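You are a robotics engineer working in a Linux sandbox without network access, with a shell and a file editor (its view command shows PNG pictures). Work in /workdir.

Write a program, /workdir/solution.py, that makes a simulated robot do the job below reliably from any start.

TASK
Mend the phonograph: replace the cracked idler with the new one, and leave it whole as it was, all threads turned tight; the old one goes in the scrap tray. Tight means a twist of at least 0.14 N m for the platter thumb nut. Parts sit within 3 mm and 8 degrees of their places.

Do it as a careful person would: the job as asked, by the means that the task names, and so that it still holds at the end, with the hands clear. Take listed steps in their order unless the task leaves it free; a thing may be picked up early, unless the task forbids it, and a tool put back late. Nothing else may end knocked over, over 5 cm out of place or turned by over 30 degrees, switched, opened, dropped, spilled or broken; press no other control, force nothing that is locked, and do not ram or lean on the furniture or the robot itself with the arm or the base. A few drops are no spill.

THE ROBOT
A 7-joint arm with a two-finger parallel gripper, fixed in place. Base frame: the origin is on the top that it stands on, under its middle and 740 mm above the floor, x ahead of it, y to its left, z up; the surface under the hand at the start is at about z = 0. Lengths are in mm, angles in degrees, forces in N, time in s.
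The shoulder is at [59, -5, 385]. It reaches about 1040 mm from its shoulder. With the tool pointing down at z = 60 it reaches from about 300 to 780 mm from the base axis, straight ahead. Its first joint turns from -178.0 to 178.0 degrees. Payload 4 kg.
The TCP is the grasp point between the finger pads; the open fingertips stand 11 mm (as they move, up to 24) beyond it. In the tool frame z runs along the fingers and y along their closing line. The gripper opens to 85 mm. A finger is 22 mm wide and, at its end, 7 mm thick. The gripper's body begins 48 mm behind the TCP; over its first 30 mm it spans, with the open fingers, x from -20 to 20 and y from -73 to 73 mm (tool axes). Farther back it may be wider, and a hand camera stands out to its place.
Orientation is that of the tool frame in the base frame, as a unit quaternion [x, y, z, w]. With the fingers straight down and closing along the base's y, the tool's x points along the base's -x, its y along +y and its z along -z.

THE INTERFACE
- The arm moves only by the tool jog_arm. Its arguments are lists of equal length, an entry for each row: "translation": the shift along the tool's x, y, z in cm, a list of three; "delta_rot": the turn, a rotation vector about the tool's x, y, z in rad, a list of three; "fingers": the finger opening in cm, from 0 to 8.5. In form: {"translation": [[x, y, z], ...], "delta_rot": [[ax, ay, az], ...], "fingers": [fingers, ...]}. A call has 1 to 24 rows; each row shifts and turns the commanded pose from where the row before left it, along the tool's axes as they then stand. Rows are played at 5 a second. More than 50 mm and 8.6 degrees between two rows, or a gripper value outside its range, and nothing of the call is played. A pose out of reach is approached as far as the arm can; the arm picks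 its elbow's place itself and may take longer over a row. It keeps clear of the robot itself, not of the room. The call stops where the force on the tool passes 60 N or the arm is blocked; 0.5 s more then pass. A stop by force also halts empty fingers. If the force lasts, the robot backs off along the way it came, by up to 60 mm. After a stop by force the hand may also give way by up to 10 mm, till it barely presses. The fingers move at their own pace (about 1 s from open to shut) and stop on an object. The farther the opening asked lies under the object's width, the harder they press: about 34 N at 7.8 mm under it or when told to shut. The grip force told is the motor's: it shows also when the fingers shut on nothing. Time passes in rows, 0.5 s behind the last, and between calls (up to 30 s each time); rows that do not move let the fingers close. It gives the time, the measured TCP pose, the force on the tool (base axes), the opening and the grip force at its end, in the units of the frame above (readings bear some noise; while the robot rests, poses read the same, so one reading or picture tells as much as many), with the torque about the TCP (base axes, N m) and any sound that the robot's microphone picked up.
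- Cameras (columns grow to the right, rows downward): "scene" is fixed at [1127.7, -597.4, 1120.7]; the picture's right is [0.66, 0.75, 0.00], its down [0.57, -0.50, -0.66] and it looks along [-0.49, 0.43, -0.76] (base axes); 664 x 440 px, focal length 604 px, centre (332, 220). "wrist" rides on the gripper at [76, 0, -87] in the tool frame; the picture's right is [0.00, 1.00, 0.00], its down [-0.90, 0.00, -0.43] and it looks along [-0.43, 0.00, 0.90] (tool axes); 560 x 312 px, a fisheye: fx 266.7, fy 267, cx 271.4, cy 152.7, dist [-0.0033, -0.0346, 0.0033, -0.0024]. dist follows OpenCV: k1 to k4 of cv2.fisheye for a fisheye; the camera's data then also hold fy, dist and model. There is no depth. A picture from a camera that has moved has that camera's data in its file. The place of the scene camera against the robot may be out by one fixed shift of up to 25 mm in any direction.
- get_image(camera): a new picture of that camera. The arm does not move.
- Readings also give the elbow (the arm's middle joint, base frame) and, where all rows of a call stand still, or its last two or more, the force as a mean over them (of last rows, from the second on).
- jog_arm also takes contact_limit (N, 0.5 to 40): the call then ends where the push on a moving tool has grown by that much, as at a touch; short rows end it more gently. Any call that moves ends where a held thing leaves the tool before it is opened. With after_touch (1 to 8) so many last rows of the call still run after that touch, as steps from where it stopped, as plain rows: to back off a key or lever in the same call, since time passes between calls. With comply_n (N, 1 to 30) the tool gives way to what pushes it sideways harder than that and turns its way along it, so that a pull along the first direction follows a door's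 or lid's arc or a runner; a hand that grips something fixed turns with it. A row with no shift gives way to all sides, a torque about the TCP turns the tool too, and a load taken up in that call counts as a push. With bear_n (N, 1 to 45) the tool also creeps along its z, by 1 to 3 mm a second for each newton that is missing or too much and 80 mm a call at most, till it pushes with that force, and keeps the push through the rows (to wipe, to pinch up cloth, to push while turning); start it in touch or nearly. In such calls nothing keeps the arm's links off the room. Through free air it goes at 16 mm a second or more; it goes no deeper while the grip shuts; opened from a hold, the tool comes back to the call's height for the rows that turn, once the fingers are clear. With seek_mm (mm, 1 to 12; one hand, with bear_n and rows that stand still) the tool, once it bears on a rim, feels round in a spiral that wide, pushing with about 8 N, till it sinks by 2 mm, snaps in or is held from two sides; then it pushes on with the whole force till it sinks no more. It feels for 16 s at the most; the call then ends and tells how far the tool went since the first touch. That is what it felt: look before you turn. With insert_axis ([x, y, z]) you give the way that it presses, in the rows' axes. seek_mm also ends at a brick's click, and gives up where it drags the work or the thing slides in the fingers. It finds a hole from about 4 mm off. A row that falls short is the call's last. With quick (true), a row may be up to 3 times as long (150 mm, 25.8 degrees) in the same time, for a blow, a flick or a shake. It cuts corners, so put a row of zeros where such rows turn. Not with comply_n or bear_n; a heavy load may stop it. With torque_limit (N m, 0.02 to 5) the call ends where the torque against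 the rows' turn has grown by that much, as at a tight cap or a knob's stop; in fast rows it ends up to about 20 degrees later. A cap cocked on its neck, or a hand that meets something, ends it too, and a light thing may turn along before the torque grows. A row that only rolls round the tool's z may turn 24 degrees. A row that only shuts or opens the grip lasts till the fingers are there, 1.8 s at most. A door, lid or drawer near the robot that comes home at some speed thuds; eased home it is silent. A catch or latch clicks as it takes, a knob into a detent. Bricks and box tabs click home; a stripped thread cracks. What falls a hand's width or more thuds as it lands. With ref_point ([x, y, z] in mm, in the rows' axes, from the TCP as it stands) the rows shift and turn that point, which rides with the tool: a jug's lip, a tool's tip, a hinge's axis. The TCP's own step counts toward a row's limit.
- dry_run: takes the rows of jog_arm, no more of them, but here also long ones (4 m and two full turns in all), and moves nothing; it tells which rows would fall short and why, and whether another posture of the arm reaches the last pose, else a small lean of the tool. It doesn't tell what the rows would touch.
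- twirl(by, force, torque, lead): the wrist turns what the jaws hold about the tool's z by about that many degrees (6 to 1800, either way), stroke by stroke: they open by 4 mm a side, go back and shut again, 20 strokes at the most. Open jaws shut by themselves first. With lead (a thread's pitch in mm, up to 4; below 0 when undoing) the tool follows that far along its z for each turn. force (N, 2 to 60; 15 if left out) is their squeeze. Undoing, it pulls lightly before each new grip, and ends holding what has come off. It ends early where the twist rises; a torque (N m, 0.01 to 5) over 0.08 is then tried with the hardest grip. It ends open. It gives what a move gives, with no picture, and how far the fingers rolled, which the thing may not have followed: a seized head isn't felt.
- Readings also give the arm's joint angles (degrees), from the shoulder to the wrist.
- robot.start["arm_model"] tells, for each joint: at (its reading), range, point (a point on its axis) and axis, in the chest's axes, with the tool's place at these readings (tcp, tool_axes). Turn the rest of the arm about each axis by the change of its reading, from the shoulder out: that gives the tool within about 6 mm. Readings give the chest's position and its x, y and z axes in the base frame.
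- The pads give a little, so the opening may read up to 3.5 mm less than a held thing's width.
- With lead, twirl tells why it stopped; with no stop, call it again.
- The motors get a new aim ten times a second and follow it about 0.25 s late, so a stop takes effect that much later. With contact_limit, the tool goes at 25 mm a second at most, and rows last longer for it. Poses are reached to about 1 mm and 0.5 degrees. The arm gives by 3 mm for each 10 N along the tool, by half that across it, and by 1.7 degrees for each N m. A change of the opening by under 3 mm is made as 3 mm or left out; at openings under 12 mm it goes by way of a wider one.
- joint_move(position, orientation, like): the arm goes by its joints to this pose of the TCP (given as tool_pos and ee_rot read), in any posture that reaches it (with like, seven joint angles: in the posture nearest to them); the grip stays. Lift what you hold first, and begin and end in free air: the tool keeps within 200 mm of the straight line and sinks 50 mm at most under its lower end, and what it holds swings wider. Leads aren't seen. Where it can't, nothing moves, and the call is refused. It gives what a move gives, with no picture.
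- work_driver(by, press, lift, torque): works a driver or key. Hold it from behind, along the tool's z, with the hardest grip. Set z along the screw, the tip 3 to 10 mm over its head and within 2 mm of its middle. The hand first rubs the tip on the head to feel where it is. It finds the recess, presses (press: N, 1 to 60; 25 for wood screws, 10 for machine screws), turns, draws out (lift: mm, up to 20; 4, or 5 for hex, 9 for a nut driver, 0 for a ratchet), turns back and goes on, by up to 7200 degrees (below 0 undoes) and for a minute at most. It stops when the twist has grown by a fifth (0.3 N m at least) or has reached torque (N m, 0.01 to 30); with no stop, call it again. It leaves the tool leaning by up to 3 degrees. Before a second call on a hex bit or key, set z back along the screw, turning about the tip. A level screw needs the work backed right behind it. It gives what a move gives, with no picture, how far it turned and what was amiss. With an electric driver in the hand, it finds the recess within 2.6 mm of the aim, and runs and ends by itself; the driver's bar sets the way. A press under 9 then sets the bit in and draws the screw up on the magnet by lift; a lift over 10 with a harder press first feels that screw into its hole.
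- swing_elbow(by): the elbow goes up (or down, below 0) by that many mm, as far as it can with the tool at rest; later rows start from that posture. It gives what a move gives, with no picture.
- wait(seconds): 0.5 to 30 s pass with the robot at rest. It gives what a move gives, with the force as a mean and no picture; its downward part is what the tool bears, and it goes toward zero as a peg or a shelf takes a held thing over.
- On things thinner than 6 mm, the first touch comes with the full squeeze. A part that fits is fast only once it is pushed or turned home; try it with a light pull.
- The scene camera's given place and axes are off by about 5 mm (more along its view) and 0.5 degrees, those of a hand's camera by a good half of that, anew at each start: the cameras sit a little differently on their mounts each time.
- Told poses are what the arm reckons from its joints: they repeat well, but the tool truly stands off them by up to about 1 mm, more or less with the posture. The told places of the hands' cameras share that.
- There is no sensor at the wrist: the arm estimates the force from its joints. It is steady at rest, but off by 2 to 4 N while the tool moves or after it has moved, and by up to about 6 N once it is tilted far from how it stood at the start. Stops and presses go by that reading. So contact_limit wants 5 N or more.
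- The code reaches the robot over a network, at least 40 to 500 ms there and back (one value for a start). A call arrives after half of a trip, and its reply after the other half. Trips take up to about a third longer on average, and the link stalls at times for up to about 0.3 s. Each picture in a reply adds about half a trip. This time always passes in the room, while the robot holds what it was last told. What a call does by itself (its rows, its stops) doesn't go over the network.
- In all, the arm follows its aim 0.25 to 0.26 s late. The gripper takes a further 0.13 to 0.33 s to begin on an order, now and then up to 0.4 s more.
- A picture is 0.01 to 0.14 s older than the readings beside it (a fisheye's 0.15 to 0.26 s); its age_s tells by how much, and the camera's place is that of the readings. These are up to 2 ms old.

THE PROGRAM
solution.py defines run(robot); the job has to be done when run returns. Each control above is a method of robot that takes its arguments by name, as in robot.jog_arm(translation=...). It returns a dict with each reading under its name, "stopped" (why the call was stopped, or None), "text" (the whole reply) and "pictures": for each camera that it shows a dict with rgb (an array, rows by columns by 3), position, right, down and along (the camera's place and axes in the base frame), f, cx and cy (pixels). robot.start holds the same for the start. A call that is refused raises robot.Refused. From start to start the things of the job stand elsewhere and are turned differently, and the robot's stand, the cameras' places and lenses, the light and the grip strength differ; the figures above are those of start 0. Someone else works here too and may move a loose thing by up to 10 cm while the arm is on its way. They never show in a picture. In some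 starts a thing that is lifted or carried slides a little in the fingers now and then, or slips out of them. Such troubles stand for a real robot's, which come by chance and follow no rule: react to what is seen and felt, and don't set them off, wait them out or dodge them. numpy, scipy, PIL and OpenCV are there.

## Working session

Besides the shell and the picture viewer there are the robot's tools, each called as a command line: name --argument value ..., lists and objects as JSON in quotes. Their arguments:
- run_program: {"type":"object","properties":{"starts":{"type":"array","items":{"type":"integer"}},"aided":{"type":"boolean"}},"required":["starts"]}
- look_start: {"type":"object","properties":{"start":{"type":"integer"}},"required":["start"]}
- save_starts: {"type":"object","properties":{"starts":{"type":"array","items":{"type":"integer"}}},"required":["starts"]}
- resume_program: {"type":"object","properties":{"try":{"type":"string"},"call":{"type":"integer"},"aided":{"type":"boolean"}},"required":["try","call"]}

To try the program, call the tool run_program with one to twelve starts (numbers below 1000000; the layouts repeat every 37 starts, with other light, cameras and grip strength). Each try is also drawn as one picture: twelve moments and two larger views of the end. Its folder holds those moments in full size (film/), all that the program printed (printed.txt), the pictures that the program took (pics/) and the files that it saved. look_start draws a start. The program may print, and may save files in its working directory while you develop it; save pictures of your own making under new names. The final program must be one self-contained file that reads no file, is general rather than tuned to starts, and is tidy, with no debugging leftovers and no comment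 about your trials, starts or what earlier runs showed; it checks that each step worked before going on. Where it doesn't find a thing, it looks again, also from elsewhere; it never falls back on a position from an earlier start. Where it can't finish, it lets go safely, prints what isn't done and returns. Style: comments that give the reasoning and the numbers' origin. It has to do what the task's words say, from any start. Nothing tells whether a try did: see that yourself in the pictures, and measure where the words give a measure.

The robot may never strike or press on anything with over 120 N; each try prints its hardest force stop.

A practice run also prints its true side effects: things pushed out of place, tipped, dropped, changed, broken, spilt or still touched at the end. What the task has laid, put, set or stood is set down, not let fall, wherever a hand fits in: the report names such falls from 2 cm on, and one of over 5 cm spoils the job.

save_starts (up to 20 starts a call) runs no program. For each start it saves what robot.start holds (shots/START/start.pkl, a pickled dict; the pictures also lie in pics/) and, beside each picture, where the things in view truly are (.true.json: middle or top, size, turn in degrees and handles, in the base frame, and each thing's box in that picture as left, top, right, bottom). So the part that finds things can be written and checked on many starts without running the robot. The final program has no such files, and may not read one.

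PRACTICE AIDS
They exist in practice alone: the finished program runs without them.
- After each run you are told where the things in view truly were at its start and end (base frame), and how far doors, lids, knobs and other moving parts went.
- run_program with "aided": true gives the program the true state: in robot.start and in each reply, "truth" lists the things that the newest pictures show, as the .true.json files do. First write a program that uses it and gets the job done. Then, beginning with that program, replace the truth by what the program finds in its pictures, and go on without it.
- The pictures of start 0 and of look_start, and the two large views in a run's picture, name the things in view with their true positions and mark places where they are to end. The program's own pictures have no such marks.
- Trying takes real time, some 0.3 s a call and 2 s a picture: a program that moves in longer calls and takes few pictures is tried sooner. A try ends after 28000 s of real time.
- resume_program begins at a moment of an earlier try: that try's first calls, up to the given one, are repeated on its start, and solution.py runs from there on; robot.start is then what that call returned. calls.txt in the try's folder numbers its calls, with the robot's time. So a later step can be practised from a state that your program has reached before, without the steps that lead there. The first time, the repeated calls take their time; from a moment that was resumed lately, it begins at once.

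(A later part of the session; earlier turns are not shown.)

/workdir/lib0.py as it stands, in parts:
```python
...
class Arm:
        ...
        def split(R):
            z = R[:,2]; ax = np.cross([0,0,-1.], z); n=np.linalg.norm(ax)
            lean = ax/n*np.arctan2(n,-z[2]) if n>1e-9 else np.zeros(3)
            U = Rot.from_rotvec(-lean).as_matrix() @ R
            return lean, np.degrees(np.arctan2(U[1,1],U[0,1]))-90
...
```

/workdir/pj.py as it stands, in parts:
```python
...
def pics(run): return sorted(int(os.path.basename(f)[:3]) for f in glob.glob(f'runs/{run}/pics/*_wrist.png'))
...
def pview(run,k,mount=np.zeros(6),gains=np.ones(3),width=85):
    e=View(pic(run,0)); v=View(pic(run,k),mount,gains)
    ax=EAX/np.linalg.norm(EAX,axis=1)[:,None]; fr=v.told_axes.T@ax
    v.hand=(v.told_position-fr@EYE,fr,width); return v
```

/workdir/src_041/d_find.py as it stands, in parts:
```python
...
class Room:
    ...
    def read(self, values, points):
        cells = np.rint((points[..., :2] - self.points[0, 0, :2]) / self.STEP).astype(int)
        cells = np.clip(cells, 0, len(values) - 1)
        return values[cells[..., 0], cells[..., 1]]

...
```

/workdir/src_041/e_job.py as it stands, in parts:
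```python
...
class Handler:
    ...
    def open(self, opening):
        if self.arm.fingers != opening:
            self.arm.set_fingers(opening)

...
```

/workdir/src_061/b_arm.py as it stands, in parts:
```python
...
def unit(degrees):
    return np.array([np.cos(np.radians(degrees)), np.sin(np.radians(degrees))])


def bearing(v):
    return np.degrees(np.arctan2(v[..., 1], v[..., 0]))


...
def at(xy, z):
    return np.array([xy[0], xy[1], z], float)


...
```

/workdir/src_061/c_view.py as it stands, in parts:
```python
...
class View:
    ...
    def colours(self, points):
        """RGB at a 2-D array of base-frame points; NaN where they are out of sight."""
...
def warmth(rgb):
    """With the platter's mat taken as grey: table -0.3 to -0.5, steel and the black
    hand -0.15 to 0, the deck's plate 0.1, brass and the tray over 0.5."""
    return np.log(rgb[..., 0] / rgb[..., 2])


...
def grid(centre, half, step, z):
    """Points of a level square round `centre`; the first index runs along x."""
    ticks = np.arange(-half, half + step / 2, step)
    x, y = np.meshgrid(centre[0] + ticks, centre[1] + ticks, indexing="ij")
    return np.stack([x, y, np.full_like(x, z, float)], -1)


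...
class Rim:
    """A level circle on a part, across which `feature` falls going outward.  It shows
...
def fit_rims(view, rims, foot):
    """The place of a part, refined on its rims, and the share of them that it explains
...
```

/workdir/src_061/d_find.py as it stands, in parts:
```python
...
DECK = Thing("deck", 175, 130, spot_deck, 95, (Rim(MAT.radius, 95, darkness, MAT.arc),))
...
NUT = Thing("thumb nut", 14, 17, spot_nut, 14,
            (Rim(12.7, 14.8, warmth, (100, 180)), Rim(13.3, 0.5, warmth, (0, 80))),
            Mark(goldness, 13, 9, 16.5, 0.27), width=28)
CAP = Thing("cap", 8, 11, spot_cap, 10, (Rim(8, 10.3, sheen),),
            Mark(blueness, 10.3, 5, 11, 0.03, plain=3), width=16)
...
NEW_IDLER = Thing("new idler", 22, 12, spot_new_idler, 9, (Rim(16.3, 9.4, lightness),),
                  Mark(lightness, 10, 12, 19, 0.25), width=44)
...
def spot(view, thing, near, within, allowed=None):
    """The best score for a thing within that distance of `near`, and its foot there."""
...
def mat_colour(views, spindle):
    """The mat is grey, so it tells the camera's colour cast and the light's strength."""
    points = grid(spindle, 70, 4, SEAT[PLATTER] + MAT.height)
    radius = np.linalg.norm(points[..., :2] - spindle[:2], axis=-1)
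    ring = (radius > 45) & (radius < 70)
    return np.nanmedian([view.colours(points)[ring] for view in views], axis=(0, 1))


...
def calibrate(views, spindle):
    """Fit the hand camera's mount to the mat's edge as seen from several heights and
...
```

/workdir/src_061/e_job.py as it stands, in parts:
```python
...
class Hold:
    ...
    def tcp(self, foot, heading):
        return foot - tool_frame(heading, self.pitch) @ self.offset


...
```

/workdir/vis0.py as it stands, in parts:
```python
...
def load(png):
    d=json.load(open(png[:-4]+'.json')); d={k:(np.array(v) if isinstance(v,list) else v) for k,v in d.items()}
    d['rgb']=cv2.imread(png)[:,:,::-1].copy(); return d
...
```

View /workdir/runs/063_start119/film.png

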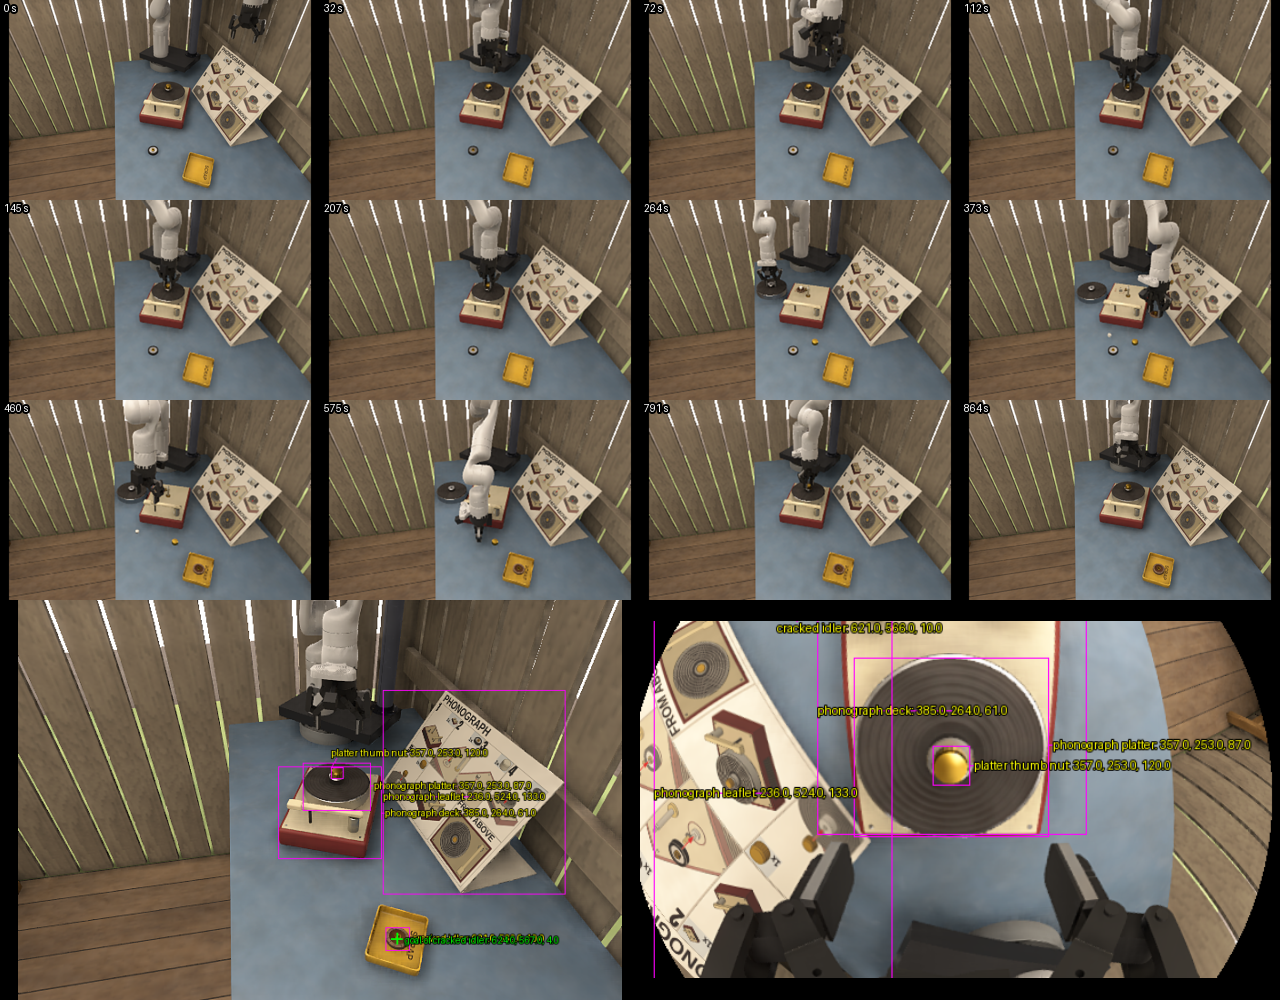

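View /workdir/runs/062_start106/film.png

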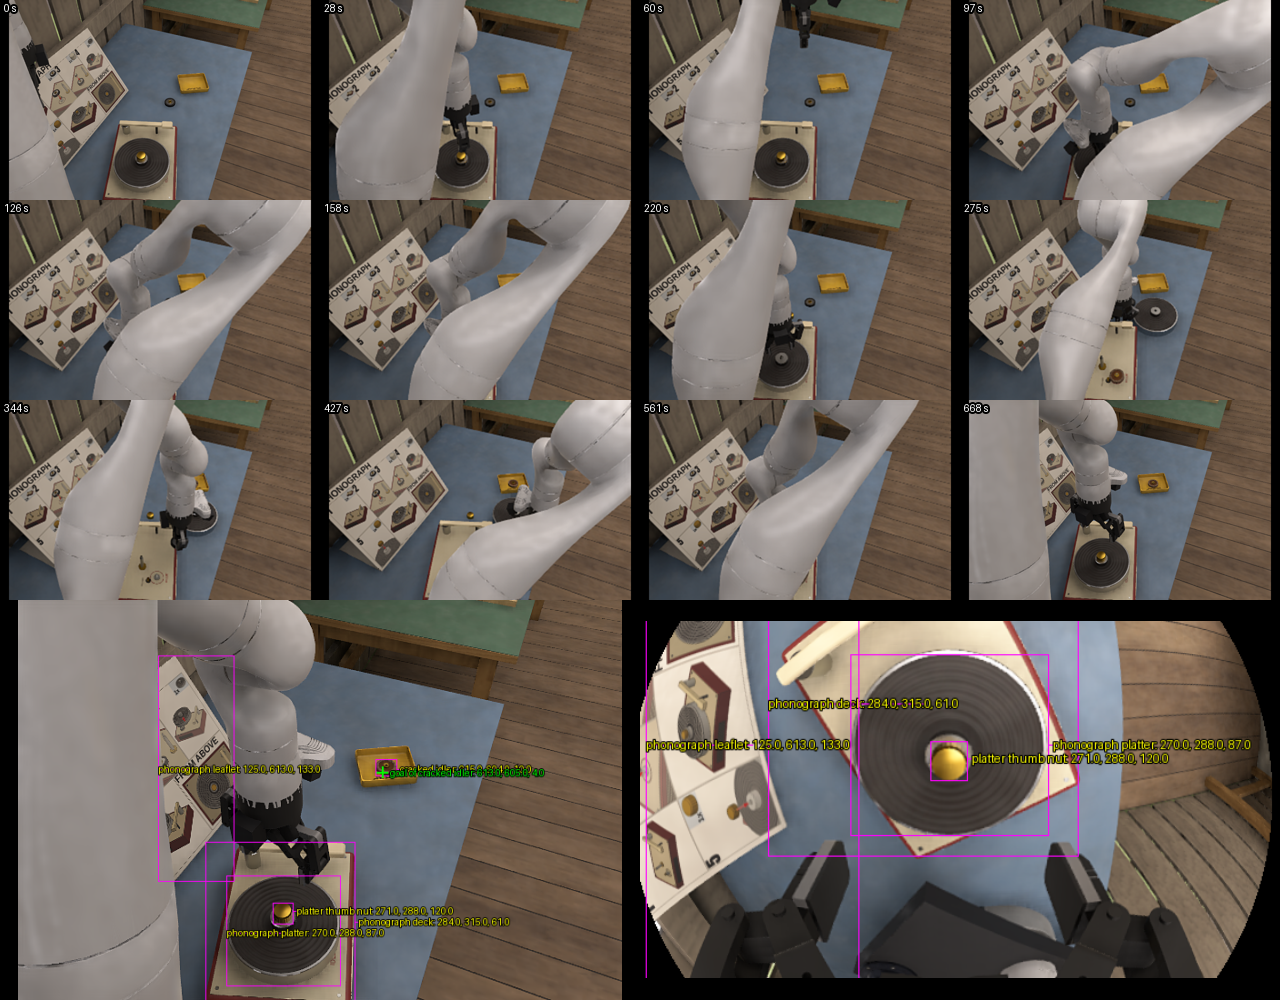

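```bash
cd /workdir && cat pj.py; ls runs/063_start119/pics | head -200 | tr '\n' ' '; echo; ls runs/062_start106/pics | grep png | tr '\n' ' '; cat runs/063_start119/pics/$(ls runs/063_start119/pics | grep json | sed -n 20p)
```

```text
exec(open('oj.py').read())
def pic(run,k,cam='wrist'):
    p=json.load(open(f'runs/{run}/pics/{k:03d}_{cam}.json')); p['rgb']=cv2.imread(f'runs/{run}/pics/{k:03d}_{cam}.png')[...,::-1].copy(); return p
def pics(run): return sorted(int(os.path.basename(f)[:3]) for f in glob.glob(f'runs/{run}/pics/*_wrist.png'))
EYE=np.array([76,0,-87.]); EAX=np.array([[0,1,0],[-0.9,0,-0.43],[-0.43,0,0.9]])
def pview(run,k,mount=np.zeros(6),gains=np.ones(3),width=85):
    e=View(pic(run,0)); v=View(pic(run,k),mount,gains)
    ax=EAX/np.linalg.norm(EAX,axis=1)[:,None]; fr=v.told_axes.T@ax
    v.hand=(v.told_position-fr@EYE,fr,width); return v
000_scene.json 000_scene.png 000_wrist.json 000_wrist.png 005_wrist.json 005_wrist.png 008_wrist.json 008_wrist.png 010_wrist.json 010_wrist.png 013_wrist.json 013_wrist.png 015_wrist.json 015_wrist.png 018_wrist.json 018_wrist.png 020_wrist.json 020_wrist.png 023_wrist.json 023_wrist.png 026_wrist.json 026_wrist.png 028_wrist.json 028_wrist.png 031_wrist.json 031_wrist.png 035_wrist.json 035_wrist.png 037_wrist.json 037_wrist.png 040_wrist.json 040_wrist.png 044_wrist.json 044_wrist.png 046_wrist.json 046_wrist.png 050_wrist.json 050_wrist.png 129_wrist.json 129_wrist.png 133_wrist.json 133_wrist.png 136_wrist.json 136_wrist.png 144_wrist.json 144_wrist.png 148_wrist.json 148_wrist.png 150_wrist.json 150_wrist.png 154_wrist.json 154_wrist.png 158_wrist.json 158_wrist.png 168_wrist.json 168_wrist.png 173_wrist.json 173_wrist.png 176_wrist.json 176_wrist.png 178_wrist.json 178_wrist.png 180_wrist.json 180_wrist.png 182_wrist.json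 182_wrist.png 186_wrist.json 186_wrist.png 189_wrist.json 189_wrist.png 192_wrist.json 192_wrist.png 197_wrist.json 197_wrist.png 203_wrist.json 203_wrist.png 206_wrist.json 206_wrist.png 210_wrist.json 210_wrist.png 214_wrist.json 214_wrist.png 221_wrist.json 221_wrist.png 224_wrist.json 224_wrist.png 234_wrist.json 234_wrist.png 236_wrist.json 236_wrist.png 238_wrist.json 238_wrist.png 240_wrist.json 240_wrist.png 243_wrist.json 243_wrist.png 257_wrist.json 257_wrist.png 259_wrist.json 259_wrist.png 261_wrist.json 261_wrist.png 270_wrist.json 270_wrist.png 275_wrist.json 275_wrist.png 277_wrist.json 277_wrist.png 279_wrist.json 279_wrist.png 282_wrist.json 282_wrist.png 284_wrist.json 284_wrist.png 298_wrist.json 298_wrist.png 300_wrist.json 300_wrist.png 302_wrist.json 302_wrist.png 311_wrist.json 311_wrist.png 314_wrist.json 314_wrist.png 337_wrist.json 337_wrist.png 339_wrist.json 339_wrist.png 342_wrist.json 342_wrist.png 345_wrist.json 345_wrist.png 354_wrist.json 354_wrist.png 356_wrist.json 356_wrist.png 359_wrist.json 359_wrist.png 363_wrist.json 363_wrist.png 
000_scene.png 000_wrist.png 005_wrist.png 008_wrist.png 010_wrist.png 013_wrist.png 015_wrist.png 018_wrist.png 020_wrist.png 023_wrist.png 025_wrist.png 028_wrist.png 030_wrist.png 034_wrist.png 037_wrist.png 039_wrist.png 042_wrist.png 044_wrist.png 048_wrist.png 127_wrist.png 131_wrist.png 134_wrist.png 143_wrist.png 147_wrist.png 149_wrist.png 152_wrist.png 156_wrist.png 166_wrist.png 169_wrist.png 172_wrist.png 180_wrist.png 184_wrist.png 188_wrist.png 195_wrist.png 198_wrist.png 201_wrist.png 206_wrist.png 212_wrist.png 215_wrist.png 225_wrist.png 227_wrist.png 230_wrist.png 232_wrist.png 234_wrist.png 250_wrist.png 252_wrist.png 254_wrist.png 262_wrist.png 266_wrist.png 287_wrist.png 289_wrist.png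 292_wrist.png 297_wrist.png 305_wrist.png 307_wrist.png 310_wrist.png 315_wrist.png {"position": [617.8, 470.0, 168.0], "right": [0.6403, -0.7681, -0.0017], "down": [-0.6926, -0.5783, 0.4311], "along": [-0.3321, -0.275, -0.9023], "f": 266.7, "cx": 271.4, "cy": 152.7, "fy": 267.0, "dist": [-0.0033, -0.0346, 0.0033, -0.0024], "model": "fisheye", "age_s": 0.244}
```

```bash
cd /workdir && python - <<'E'
import cv2,numpy as np
def m(run,ks):
    ims=[]
    for k in ks:
        i=cv2.imread(f'runs/{run}/pics/{k:03d}_wrist.png'); cv2.putText(i,f'{run} {k}',(5,20),0,0.6,(0,255,255),2); ims.append(i)
    return ims
a=m('063_start119',[168,173,176,178,224,238])+m('062_start106',[166,169,172,212,215,230])
cv2.imwrite('capmiss.png',np.vstack([np.hstack(a[i:i+3]) for i in range(0,12,3)]))
E
```

```text
(no output)
```

View /workdir/capmiss.png

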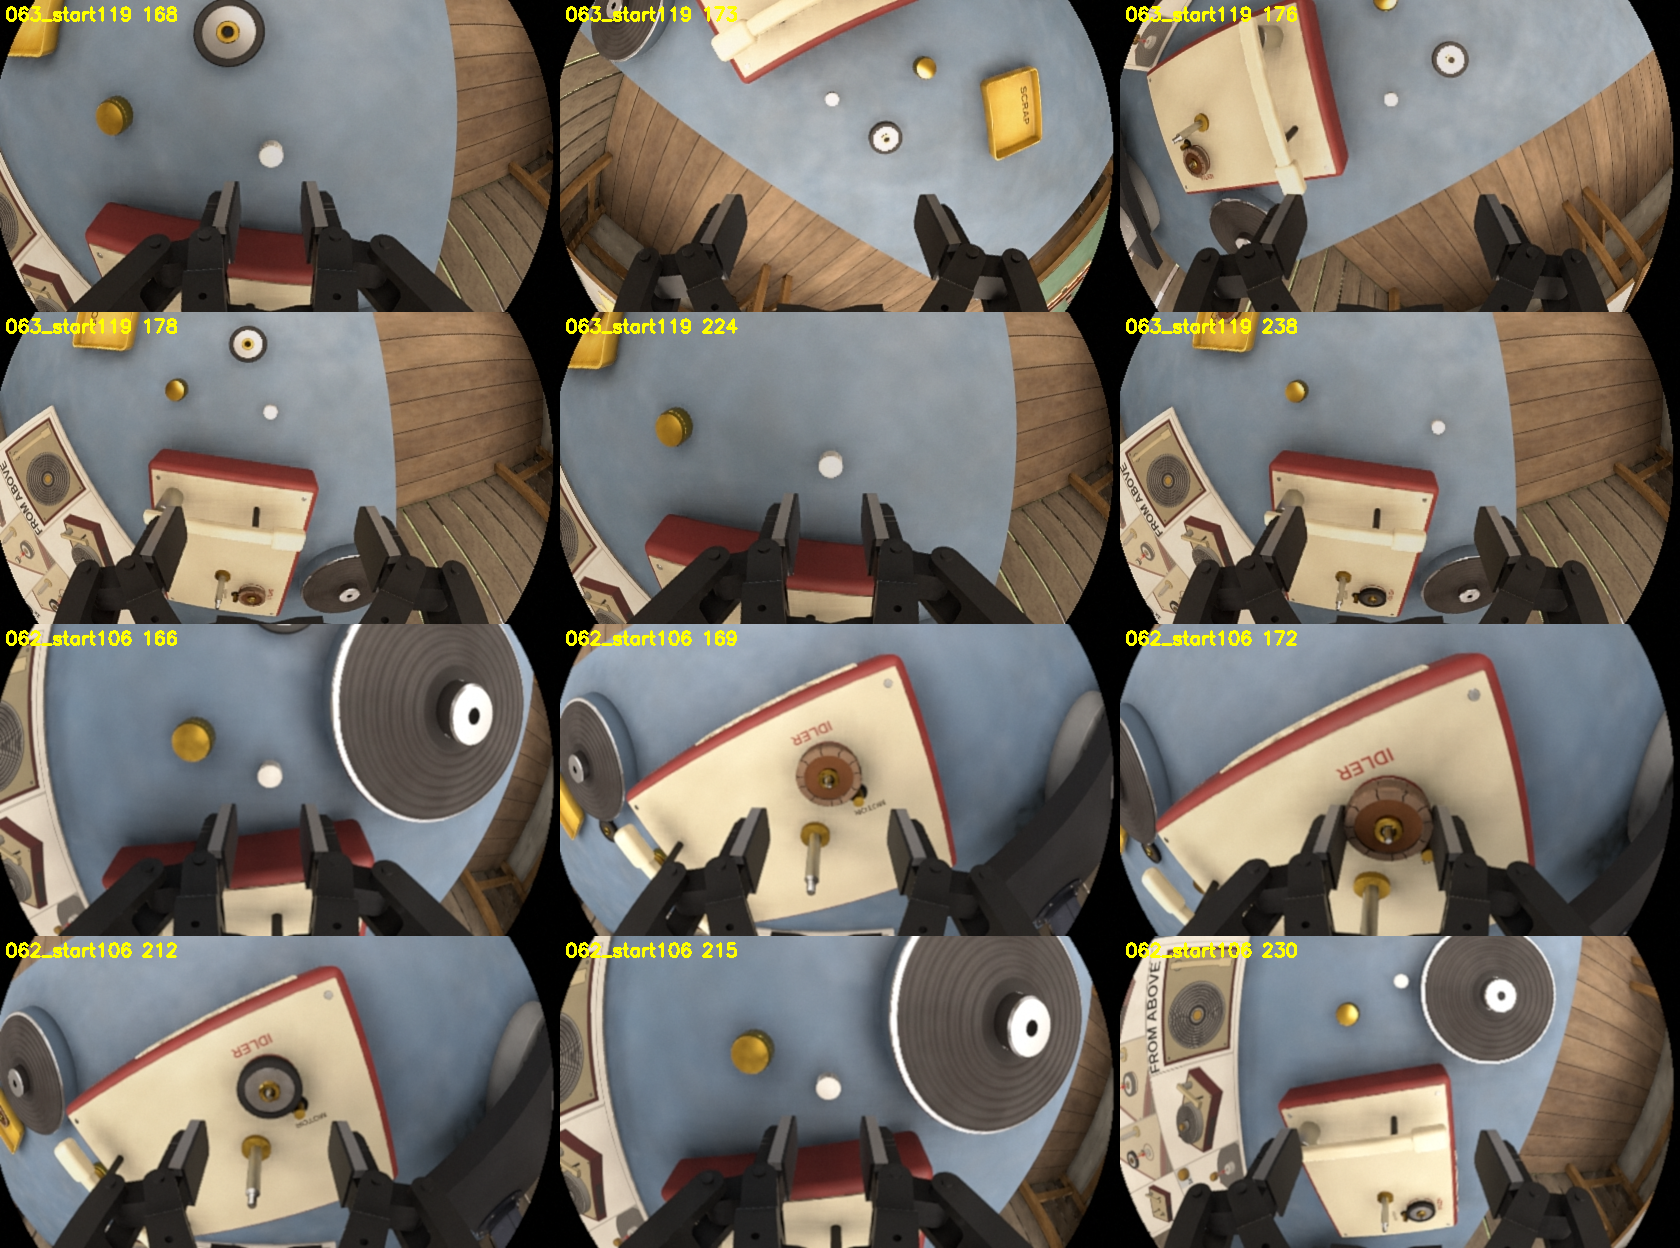

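```bash
cd /workdir && cat oj.py; sed -n '165,245p' runs/063_start119/calls.txt | tr '\n' ';'; echo; sed -n '210,232p' runs/062_start106/calls.txt | tr '\n' ';'; cat src/z_dev.py | head -80
```

```text
# offline job rebuilt from a saved state
import sys,glob,json,warnings,os,re,pickle,zlib,base64; warnings.simplefilter('ignore')
exec(''.join(open(f'src/{n}.py').read() for n in ('a_head','b_arm','c_view','d_find','e_job','z_dev')))
from plot import grid as mont
def log(*a): pass
SCENE[0]=np.array([1100,-500,900.])
THINGS={t.name:t for t in list(globals().values()) if isinstance(t,Thing)}
def view(run,call):
    d=pickle.load(open(f'runs/{run}/view_{call}.bin','rb')); p=d['pic']; p['rgb']=cv2.imdecode(np.frombuffer(p['rgb'],np.uint8),1)
    v=View(p,d['mount'],d['gains'],d['hand']); v.d=d; return v
def calls(run,kind='view'): return sorted(int(f.split('_')[-1][:-4]) for f in glob.glob(f'runs/{run}/{kind}_*.bin'))
class R: start=None
def job_at(run,call):
    k=[c for c in calls(run,'state') if c<=call][-1]
    job=restore(R,base64.b64encode(open(f'runs/{run}/state_{k}.bin','rb').read()),k)
    v=view(run,[c for c in calls(run) if c<=call][-1]); job.places.clear(); job.places.update({THINGS[n]:p for n,p in v.d['places'].items()}); job.hold=None
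    return job
def cases(pat='02[57]_*'):
    out=[]; seen=set()
    for r in sorted(glob.glob('runs/'+pat)):
        for m in re.finditer(r'(\d+) LANDED ([a-z ]+) \((?:array\()?\[(.*?)\]\)?, (\d+)\) near \[(.*?)\]',open(r+'/log.txt').read()):
            c=np.array(eval(m[3]),float); key=(r,tuple(c))
            if key not in seen and c[2]>0: out.append((r[5:],int(m[1]),THINGS[m[2]],c,int(m[4]),at(eval(m[5]),0)))
            seen.add(key)
    return out
def far(r,k): return [view(r,j) for j in calls(r) if k-9<=j<=k]
def close(r,k): return [view(r,j) for j in calls(r) if k<j<=k+7][:3]
def ortho(v,c,half,res,z): return np.nan_to_num(v.colours(grid(c,half,res,z))).clip(0,255).astype(np.uint8)[::-1,::-1,::-1].copy()
165 382.7 s jog_arm;166 384.4 s jog_arm;167 385.6 s jog_arm;168 387.3 s jog_arm;169 387.6 s get_image;170 389.3 s jog_arm;171 392.1 s jog_arm;172 392.4 s get_image;173 395.8 s jog_arm;174 398.3 s jog_arm;175 398.7 s get_image;176 400.3 s jog_arm;177 406.1 s jog_arm;178 409.1 s jog_arm;179 409.4 s get_image;180 410.9 s jog_arm;181 414.4 s jog_arm;182 416.0 s jog_arm;183 417.2 s jog_arm;184 418.7 s jog_arm;185 419.0 s get_image;186 421.0 s jog_arm;187 425.6 s jog_arm;188 425.9 s get_image;189 429.1 s jog_arm;190 431.1 s jog_arm;191 432.7 s jog_arm;192 434.0 s jog_arm;193 436.2 s jog_arm;194 439.2 s jog_arm;195 440.8 s jog_arm;196 445.7 s jog_arm;197 446.0 s get_image;198 449.4 s jog_arm;199 449.7 s get_image;200 453.1 s jog_arm;201 453.4 s get_image;202 456.6 s jog_arm;203 456.9 s get_image;204 460.3 s jog_arm;205 460.6 s get_image;206 464.9 s jog_arm;207 470.0 s jog_arm;208 474.7 s jog_arm;209 476.5 s jog_arm;210 478.0 s jog_arm;211 479.0 s jog_arm;212 484.3 s jog_arm;213 487.9 s jog_arm;214 489.7 s jog_arm;215 490.9 s jog_arm;216 494.6 s jog_arm;217 498.6 s jog_arm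;218 498.9 s get_image;219 503.1 s jog_arm;220 503.4 s get_image;221 507.6 s jog_arm;222 507.9 s get_image;223 512.2 s jog_arm;224 516.0 s jog_arm;225 518.1 s jog_arm;226 519.7 s jog_arm;227 521.1 s jog_arm;228 522.8 s jog_arm;229 524.2 s jog_arm;230 524.5 s get_image;231 526.1 s jog_arm;232 528.4 s jog_arm;233 530.0 s jog_arm;234 535.0 s jog_arm;235 535.3 s get_image;236 538.7 s jog_arm;237 539.0 s get_image;238 542.4 s jog_arm;239 542.7 s get_image;240 546.1 s jog_arm;241 546.4 s get_image;242 549.8 s jog_arm;243 550.2 s get_image;244 554.4 s jog_arm;245 559.2 s jog_arm;
210 423.4 s jog_arm;211 427.2 s jog_arm;212 427.3 s get_image;213 431.1 s jog_arm;214 431.2 s get_image;215 435.0 s jog_arm;216 435.1 s get_image;217 438.4 s jog_arm;218 442.0 s jog_arm;219 443.6 s jog_arm;220 445.1 s jog_arm;221 446.1 s jog_arm;222 447.3 s jog_arm;223 449.1 s jog_arm;224 449.2 s get_image;225 452.0 s jog_arm;226 453.6 s jog_arm;227 453.7 s get_image;228 454.9 s jog_arm;229 460.3 s jog_arm;230 461.4 s jog_arm;231 463.4 s jog_arm;232 465.0 s jog_arm;

import pickle, time, traceback, warnings
warnings.simplefilter("ignore")
SCENE = [None]; CALLS = [0]; TRUTH = [None]; JOB = [None]; HOOK = [None]
class Spy:
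    def __init__(self, robot): self.r = robot; self.start = robot.start; self.Refused = robot.Refused
    def __getattr__(self, name):
        def call(**kw):
            return HOOK[0](real, name, kw) if HOOK[0] else real(**kw)
        def real(**kw):
            CALLS[0] += 1
            reply = getattr(self.r, name)(**kw)
            t = reply.get("text", "")
            if "tool_pos" in reply:
                with open("trace.txt", "a") as o: o.write(f"{CALLS[0]} {name} t={reply['time_s']} p={reply['tool_pos']} j={reply['joint angles']} e={reply['elbow']} f={reply['wrist_force']} m={reply['moment']} w={reply['grip_width']} g={reply['grip_force']} {reply['stopped'] or ''}\n")
            if "heard" in t: log("HEARD", name, t[t.index("heard"):][:40].replace("\n", " "))
            if reply.get("stopped") and "contact_limit" not in kw and name != "twirl": log("STOPPED", name, reply["stopped"])
            TRUTH[:] = [reply.get("truth")]
            if CALLS[0] > 1100: raise RuntimeError("too many calls")
            if name == "get_image" and "truth" in reply:
                log("   truth", [(x["name"].split()[-2:], x.get("centre", x.get("top")), x.get("tilt")) for x in reply["truth"] if "deck" not in x["name"] and "leaflet" not in x["name"]])
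            return reply
        return call
def log(*a):
    f = lambda x: str(np.round(np.asarray(x, float), 2).tolist()) if isinstance(x, (np.ndarray, float, np.floating)) else str(x)
    with open("log.txt", "a") as o: o.write(f"{CALLS[0]:3d} " + " ".join(map(f, a)) + "\n")
def mark(name, job):
    JOB[:] = [job]
    log("==", name, "t=", job.arm.reply["time_s"])
    d = {k: v for k, v in job.__dict__.items() if k not in ("robot", "arm", "room", "places", "hold", "stances", "losses", "scene")}
    d["scene_eye"] = job.scene.position; d["lost"] = {t.name: p.place for t, p in job.losses.items()}
    d["stances"] = {t.name: p for t, p in job.stances.items()}; d["leeway"] = job.room and job.room.leeway.astype(np.int16); d["yaw"] = job.room and job.room.yaw
    d["places"] = {t.name: p for t, p in job.places.items()}
    d["hold"] = job.hold and (job.hold.part.name, job.hold.pitch, job.hold.offset, job.hold.seen)
    d["fixed"] = job.room and job.room.fixed.astype(np.int16); d["top"] = job.room and job.room.top
    d["arm"] = {k: v for k, v in job.arm.__dict__.items() if k not in ("robot", "reply")}
    d["arm"]["reply"] = {k: v for k, v in job.arm.reply.items() if k != "pictures"}
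    import zlib
    open(f"state_{CALLS[0]}.bin", "wb").write(zlib.compress(pickle.dumps(d)))
def restore(robot, blob, calls):
    import zlib, base64
    d = pickle.loads(zlib.decompress(base64.b64decode(blob))); CALLS[0] = calls
    T = {t.name: t for t in globals().values() if isinstance(t, Thing)}
    job = Job.__new__(Job); job.troubled = False; job.__dict__.update(d); job.robot = robot
    job.arm = Arm.__new__(Arm); job.arm.__dict__.update(d["arm"]); job.arm.robot = robot; job.arm.snaps = 0
    job.places = {T[n]: p for n, p in d["places"].items()}
    job.scene = type('S', (), dict(position=d.get('scene_eye', SCENE[0])))
    job.losses = {T[n]: Loss(p) for n, p in d.get('lost', {}).items()}; JOB[:] = [job]
    job.stances = {T[n]: p for n, p in d["stances"].items()}
    job.hold = d["hold"] and Hold(T[d["hold"][0]], *d["hold"][1:])
    job.room = Room.__new__(Room); job.room.places = job.places; job.room.fixed = d["fixed"].astype(float); job.room.top = d.get("top", job.room.fixed < 100)
    job.room.leeway = d["leeway"].astype(float); job.room.yaw = d["yaw"]
    job.room.points = grid((400, 0), 900, Room.STEP, 0)
    r = job.room; r.open_air = ~np.any([r.sample(r.leeway > 20, r.points + s * (job.scene.position - r.points)) for s in np.linspace(0, 1, 50)], axis=0) & (r.leeway == 0)
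    r.open_air &= ~((r.points[..., 0] <= 115) & (abs(r.points[..., 1] - 40) <= 177))
    r.top &= r.distance(np.zeros(2)) > 250
    job.room.deck = np.where((job.room.fixed > 30) & (job.room.fixed < 200), job.room.fixed, 0)
    return job
def keep(job, view):
    open(f"view_{CALLS[0]}.bin", "wb").write(pickle.dumps(dict(pic={k: (cv2.imencode(".png", np.asarray(v, np.uint8))[1].tobytes() if k == "rgb" else v) for k, v in view.lens.items()}, mount=job.mount, gains=job.gains, hand=view.hand, truth=TRUTH[0], hold=job.hold and (job.hold.part.name, job.hold.pitch, job.hold.offset), places={t.name: p for t, p in job.places.items()})))
def dump_room(job):
    H = job.room.heights(); cv2.imwrite("room.png", cv2.applyColorMap((np.sqrt(H / 300) * 255).astype(np.uint8), cv2.COLORMAP_JET)[::-1, ::-1])
_run = run
def run(robot):
    try: _run(Spy(robot))
    except Exception: log(traceback.format_exc()); print("EXC", traceback.format_exc()[-300:])
```

```bash
cd /workdir && cat > capchk.py <<'E'
exec(open('pj.py').read())
def calib(run):
    ks=pics(run)[1:12]
    far=[pview(run,k) for k in ks[:5]]; close=[pview(run,k) for k in ks[5:]]
    p=at(far[2].hand[0],0)
    s,deck=max((spot(v,DECK,p,200) for v in far),key=by_score)
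    mat=mat_colour(far,deck); gains=(mat.mean()-5)/(mat-5)
    mount,deck,_=calibrate(far,deck)
    for v in close: v.gains=gains
    mount,sp,share=calibrate(far+close,deck)
    return mount,gains,share
if __name__=='__main__':
    run='063_start119'; mount,gains,share=calib(run); print(mount,gains,share)
    for k in (168,186,224,270,311):
        v=pview(run,k,mount,gains,32); tcp,fr,_=v.hand
        near=at(tcp,0)
        foot,share=fit_rims(v,CAP.rims,near); sc,f=spot(v,CAP,near,110)
        print(k,tcp.round(1),foot.round(1),round(share,2),round(sc,2),f)
        c=v.colours(grid(foot,3,1,10)); t=v.colours(grid(foot+[25,0,0],3,1,10))
        print('   cap',c.mean((0,1)).round(),warmth(c).mean().round(2),'table',t.mean((0,1)).round(),warmth(t).mean().round(2))
E
python capchk.py
```

```text
[-0.35022492 -0.63862279 -2.64597319 -0.00427661 -0.00488648  0.01136193] [0.86463158 1.01245155 1.16858409] 0.9829721362229102
168 [590.4 306.4  82.1] [589.4 305.8   0. ] 0.78 0.6 [594.39501248 308.90132347   0.        ]
   cap [192. 219. 243.] -0.23 table [116. 144. 172.] -0.39
186 [589.6 305.6  82.9] [589.3 305.4   0. ] 0.86 0.52 [595.08201665 308.06326798   0.        ]
   cap [196. 223. 249.] -0.24 table [118. 145. 174.] -0.39
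224 [589.3 305.4  82.3] [589.4 305.5   0. ] 0.87 0.58 [594.83841094 307.90803158   0.        ]
   cap [194. 221. 245.] -0.23 table [117. 144. 173.] -0.39
270 [584.9 357.   82.3] [585.4 357.4   0. ] 0.66 0.57 [588.93159501 361.04092261   0.        ]
   cap [203. 231. 260.] -0.25 table [122. 149. 177.] -0.37
311 [584.7 353.8  81.6] [584.4 353.7   0. ] 0.83 0.99 [585.70699751 354.83913439   0.        ]
   cap [224. 241. 254.] -0.13 table [127. 156. 184.] -0.37
```

```bash
cd /workdir && nproc && cat > hov.py <<'E'
exec(open('capchk.py').read().split("if __name__")[0])
from multiprocessing import Pool
def one(run):
    try: mount,gains,share=calib(run)
    except Exception as e: return []
    if share<0.8: return []
    out=[]
    for k in pics(run)[12:]:
        v=pview(run,k,mount,gains,32); tcp,fr,_=v.hand
        if not 77<tcp[2]<86 or fr[2,2]>-0.999: continue
        near=at(tcp,0); res=[]
        for t in (CAP,NUT,NEW_IDLER):
            v.hand=(tcp,fr,t.width+16)
            foot,sh=fit_rims(v,t.rims,near); sc,f=spot(v,t,near,110)
            res.append((t.name,sh,sc,np.linalg.norm(f-near),np.linalg.norm(foot-near)))
        out.append((run,k,mount,gains,res))
    return out
if __name__=='__main__':
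    runs=[r[5:] for p in ('041','042','048','058','059','060','061','062','063') for r in sorted(glob.glob(f'runs/{p}_*'))]
    with Pool(4) as p: R_=sum(p.map(one,runs),[])
    pickle.dump(R_,open('hov.pkl','wb')); print(len(runs),len(R_))
E
time OMP_NUM_THREADS=1 python hov.py
```

```text
2
95 487
real	1m6.224s
user	2m0.988s
sys	0m7.050s
```

```bash
cd /workdir && cat > hov2.py <<'E'
exec(open('pj.py').read())
R_=pickle.load(open('hov.pkl','rb'))
from collections import defaultdict
by=defaultdict(list)
for run,k,m,g,res in R_:
    n,sh,sc,d,d2=max(res,key=lambda r:r[1]+(0.2 if r[0]!='cap' else 0))
    by[n].append((sh,sc,d,run,k,[round(r[1],2) for r in res]))
for n,l in by.items():
    print(n,len(l),'share pct',np.percentile([x[0] for x in l],[0,2,10,50]).round(2),'spot pct',np.percentile([x[1] for x in l],[0,2,10,50]).round(2))
    for x in sorted(l,key=lambda x:min(x[0]/0.8,x[1]/0.62))[:14]: print('   ',round(x[0],2),round(x[1],2),round(x[2],1),x[3:])
pickle.dump(dict(by),open('hov_by.pkl','wb'))
E
python hov2.py
```

```text
thumb nut 203 share pct [0.   0.   0.8  0.91] spot pct [0.34 0.73 0.91 1.  ]
    0.0 0.86 50.6 ('041_start59', 262, [0.0, 0.0, 0.0])
    0.0 0.73 52.7 ('048_start82', 253, [0.0, 0.0, 0.0])
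    0.0 0.39 96.0 ('058_start1', 204, [0.0, 0.0, 0.0])
    0.0 1.0 52.6 ('058_start14', 252, [0.0, 0.0, 0.0])
    0.0 0.9 95.2 ('059_start93', 191, [0.0, 0.0, 0.0])
    0.0 0.4 97.4 ('059_start93', 193, [0.0, 0.0, 0.0])
    0.0 0.73 54.4 ('061_start100', 251, [0.0, 0.0, 0.0])
    0.0 0.57 107.9 ('062_start102', 210, [0.0, 0.0, 0.0])
    0.29 1.0 76.7 ('060_start92', 188, [np.float64(0.37), np.float64(0.29), np.float64(0.18)])
    0.3 0.34 13.4 ('042_start71', 218, [np.float64(0.32), np.float64(0.3), np.float64(0.07)])
    0.34 0.99 77.9 ('059_start92', 385, [np.float64(0.28), np.float64(0.34), np.float64(0.18)])
    0.5 1.0 2.7 ('058_start23', 231, [np.float64(0.68), np.float64(0.5), np.float64(0.4)])
    0.61 1.0 1.1 ('042_start64', 127, [np.float64(0.44), np.float64(0.61), np.float64(0.24)])
    0.72 1.0 2.5 ('063_start123', 127, [np.float64(0.43), np.float64(0.72), np.float64(0.32)])
cap 189 share pct [0.43 0.6  0.78 0.9 ] spot pct [0.19 0.6  0.95 1.  ]
    0.84 0.19 108.8 ('058_start23', 220, [np.float64(0.84), np.float64(0.54), np.float64(0.49)])
    0.43 0.99 2.5 ('059_start92', 266, [np.float64(0.43), 0.0, 0.0])
    0.43 0.98 6.5 ('062_start112', 216, [np.float64(0.43), 0.0, np.float64(0.14)])
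    0.48 0.98 2.1 ('062_start112', 218, [np.float64(0.48), 0.0, 0.0])
    0.56 1.0 1.1 ('059_start92', 362, [np.float64(0.56), 0.0, 0.0])
    0.61 0.98 0.7 ('062_start110', 205, [np.float64(0.61), 0.0, 0.0])
    0.63 1.0 4.3 ('061_start98', 213, [np.float64(0.63), 0.0, 0.0])
    0.64 0.93 0.7 ('059_start87', 257, [np.float64(0.64), 0.0, 0.0])
    0.66 0.97 3.2 ('062_start110', 168, [np.float64(0.66), 0.0, 0.0])
    0.66 0.57 5.7 ('063_start119', 270, [np.float64(0.66), 0.0, 0.0])
    0.67 1.0 1.1 ('062_start112', 320, [np.float64(0.67), 0.0, 0.0])
    0.86 0.52 6.0 ('063_start119', 186, [np.float64(0.86), 0.0, 0.0])
    0.68 1.0 0.7 ('042_start63', 205, [np.float64(0.68), 0.0, 0.0])
    0.68 1.0 0.7 ('042_start71', 240, [np.float64(0.68), 0.0, 0.0])
new idler 95 share pct [0.57 0.94 0.97 1.  ] spot pct [0.87 0.91 0.98 0.99]
    0.57 0.98 9.0 ('061_start98', 191, [np.float64(0.31), np.float64(0.4), np.float64(0.57)])
    0.93 0.99 1.3 ('061_start99', 189, [np.float64(1.0), np.float64(0.24), np.float64(0.93)])
    0.94 0.99 6.7 ('059_start87', 190, [np.float64(0.36), np.float64(0.36), np.float64(0.94)])
    0.96 0.99 0.9 ('061_start118', 202, [np.float64(0.47), np.float64(0.5), np.float64(0.96)])
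    0.96 0.98 0.9 ('061_start127', 190, [0.0, np.float64(0.41), np.float64(0.96)])
    0.96 0.99 2.6 ('063_start125', 189, [np.float64(0.99), 0.0, np.float64(0.96)])
    0.97 0.99 0.9 ('041_start69', 202, [np.float64(0.99), np.float64(0.54), np.float64(0.97)])
    0.97 0.99 1.3 ('042_start71', 220, [np.float64(1.0), np.float64(0.38), np.float64(0.97)])
    0.97 1.0 0.9 ('042_start72', 200, [np.float64(0.82), np.float64(0.46), np.float64(0.97)])
    0.97 0.99 2.8 ('059_start86', 184, [np.float64(1.0), np.float64(0.26), np.float64(0.97)])
    0.97 0.99 0.9 ('059_start89', 200, [np.float64(1.0), np.float64(0.55), np.float64(0.97)])
    0.97 0.99 1.3 ('061_start107', 199, [np.float64(1.0), 0.0, np.float64(0.97)])
    0.97 1.0 1.3 ('062_start102', 192, [np.float64(0.8), 0.0, np.float64(0.97)])
    0.97 1.0 0.9 ('062_start114', 199, [np.float64(0.32), np.float64(0.49), np.float64(0.97)])
```

```bash
cd /workdir && cat > hov3.py <<'E'
exec(open('pj.py').read())
R_={(r,k):(m,g) for r,k,m,g,_ in pickle.load(open('hov.pkl','rb'))}
by=pickle.load(open('hov_by.pkl','rb'))
l=sorted(by['cap'],key=lambda x:x[0])
l=l[:21]+[x for x in l if x[1]<0.7]+l[60::25]
ims=[]
for sh,sc,d,run,k,_ in l[:32]:
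    v=pview(run,k,*R_[run,k],32); near=at(v.hand[0],0)
    foot,_=fit_rims(v,CAP.rims,near)
    e=unit(bearing(v.position-foot)); t=np.linspace(-20,20,200)
    P=at(foot,10.3)+(-t[::-1,None,None]*np.r_[e,0]*-1)*-1+t[None,:,None]*np.r_[-e[1],e[0],0]
    i=np.nan_to_num(v.colours(P)).clip(0,255).astype(np.uint8)[...,::-1].copy()
    for a in range(0,360,20): cv2.circle(i,(int(100+40*np.cos(np.radians(a))),int(100+40*np.sin(np.radians(a)))),1,(0,0,255),-1)
    cv2.putText(i,f'{run[:3]}/{run[9:]} {k}',(2,14),0,0.45,(0,255,255),1); cv2.putText(i,f'{sh:.2f} {sc:.2f}',(2,195),0,0.5,(0,255,255),1); ims.append(i)
while len(ims)%8: ims.append(ims[0]*0)
cv2.imwrite('capcrop.png',np.vstack([np.hstack(ims[i:i+8]) for i in range(0,len(ims),8)]))
E
python hov3.py
```

```text
(no output)
```

View /workdir/capcrop.png

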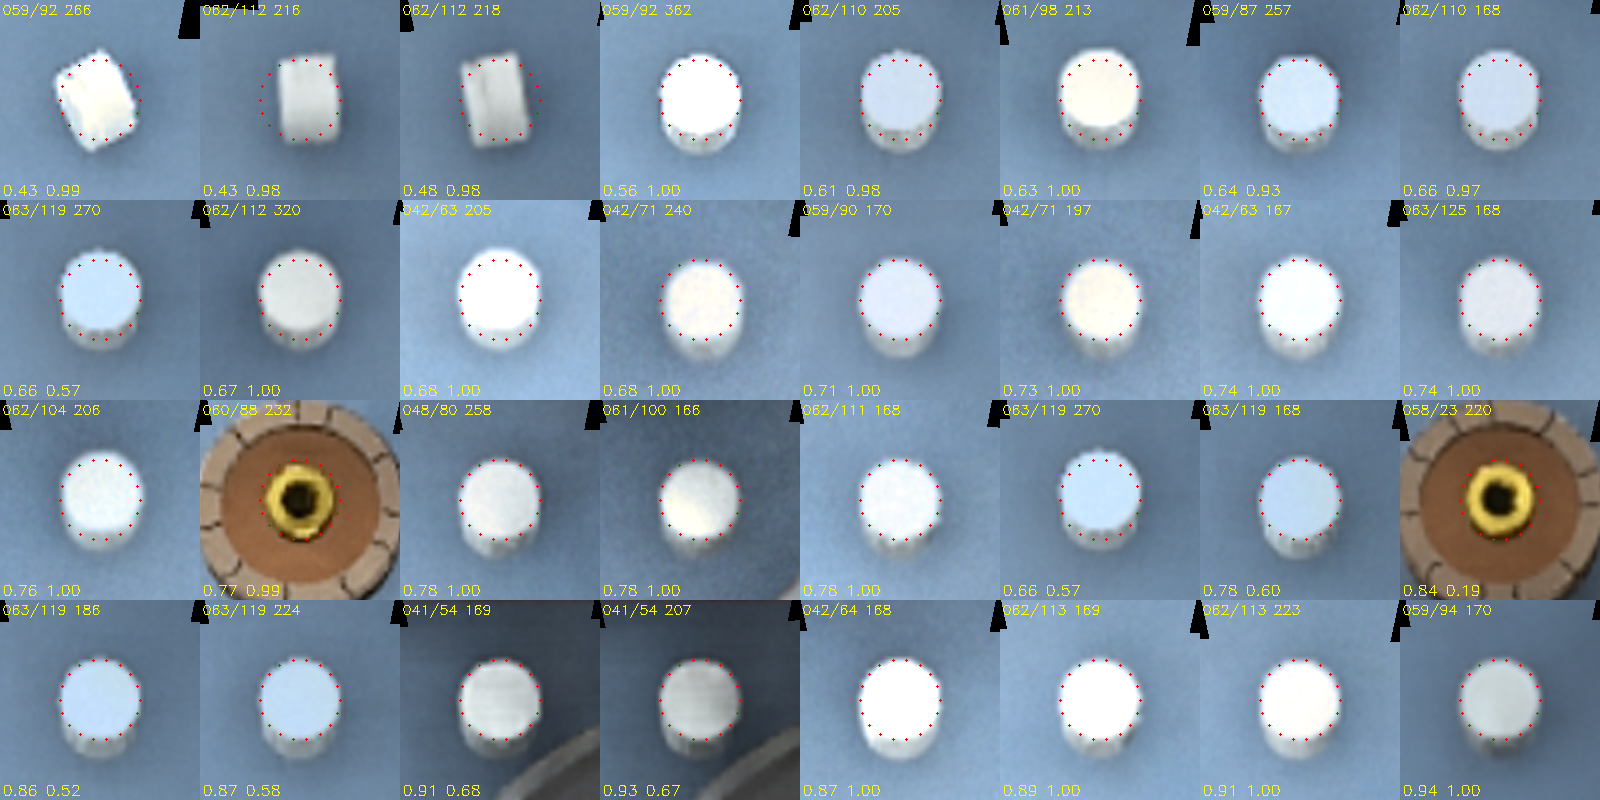

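```bash
cd /workdir && cat > hov4.py <<'E'
exec(open('pj.py').read())
R_={(r,k):(m,g) for r,k,m,g,_ in pickle.load(open('hov.pkl','rb'))}
by=pickle.load(open('hov_by.pkl','rb'))
bad={('060_start88',232),('058_start23',220)}
lying={('059_start92',266),('062_start112',216),('062_start112',218)}
l=[(x[3],x[4]) for x in by['cap'] if (x[3],x[4]) not in bad]
V={(r,k):pview(r,k,*R_[r,k],32) for r,k in l}
opts={'old':(Rim(8,10.3,sheen),),
 '45':(Rim(8,10.3,sheen,(45,180)),),'60':(Rim(8,10.3,sheen,(60,180)),),'75':(Rim(8,10.3,sheen,(75,180)),),
 'two':(Rim(8,10.3,sheen,(90,180)),Rim(8,0.5,sheen,(0,80))),
 'twow':(Rim(8,10.3,sheen,(90,180)),Rim(8,0.5,warmth,(0,80))),
 'light':(Rim(8,10.3,lightness),),'blue':(Rim(8,10.3,blueness),)}
res={}
for n,rims in opts.items():
    res[n]={}
    for key,v in V.items():
        near=at(v.hand[0],0); res[n][key]=[fit_rims(v,rims,near+d) for d in ([0,0,0],[2,0,0],[-2,1,0],[0,-2,0])]
ref={key:np.median([res[n][key][0][0] for n in ('60','75','light','blue','old')],axis=0) for key in V}
for n in opts:
    sh=np.array([[f[1] for f in res[n][k]] for k in V if k not in lying])
    err=np.array([[(f[0]-ref[k])[:2]@unit(bearing(V[k].position-ref[k])) for f in res[n][k]] for k in V if k not in lying])
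    print(n,'share',np.percentile(sh,[0,1,5,50]).round(2),'err',np.percentile(err,[0,1,5,50,95,99,100]).round(2),'lying',[round(max(f[1] for f in res[n][k]),2) for k in lying])
E
python hov4.py
```

```text
old share [0.52 0.61 0.71 0.91] err [-0.58 -0.41 -0.24 -0.02  0.34  1.85  3.7 ] lying [np.float64(0.53), np.float64(0.51), np.float64(0.48)]
45 share [0.69 0.76 0.87 0.94] err [-0.33 -0.08  0.02  0.12  0.25  0.32  0.65] lying [np.float64(0.71), np.float64(0.65), np.float64(0.74)]
60 share [0.75 0.8  0.97 1.  ] err [-0.2  -0.13 -0.03  0.07  0.2   0.38  0.54] lying [np.float64(0.78), np.float64(0.65), np.float64(0.8)]
75 share [0.75 0.83 0.98 1.  ] err [-0.26 -0.25 -0.16 -0.02  0.14  0.28  0.36] lying [np.float64(0.81), np.float64(0.65), np.float64(0.83)]
two share [0.59 0.62 0.69 0.92] err [-2.19 -2.08 -1.81 -0.19  0.01  0.12  0.46] lying [np.float64(0.56), np.float64(0.62), np.float64(0.57)]
twow share [0.57 0.76 0.81 0.98] err [-1.79 -0.73 -0.49 -0.15  0.06  0.25  0.57] lying [np.float64(0.52), np.float64(0.6), np.float64(0.56)]
light share [0.43 0.78 0.83 0.94] err [-0.37 -0.24 -0.08 -0.    0.08  0.22  3.51] lying [np.float64(0.53), np.float64(0.44), np.float64(0.52)]
blue share [0.52 0.82 0.86 0.96] err [-0.42 -0.26 -0.08  0.    0.1   0.27  4.07] lying [np.float64(0.53), np.float64(0.46), np.float64(0.42)]
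```

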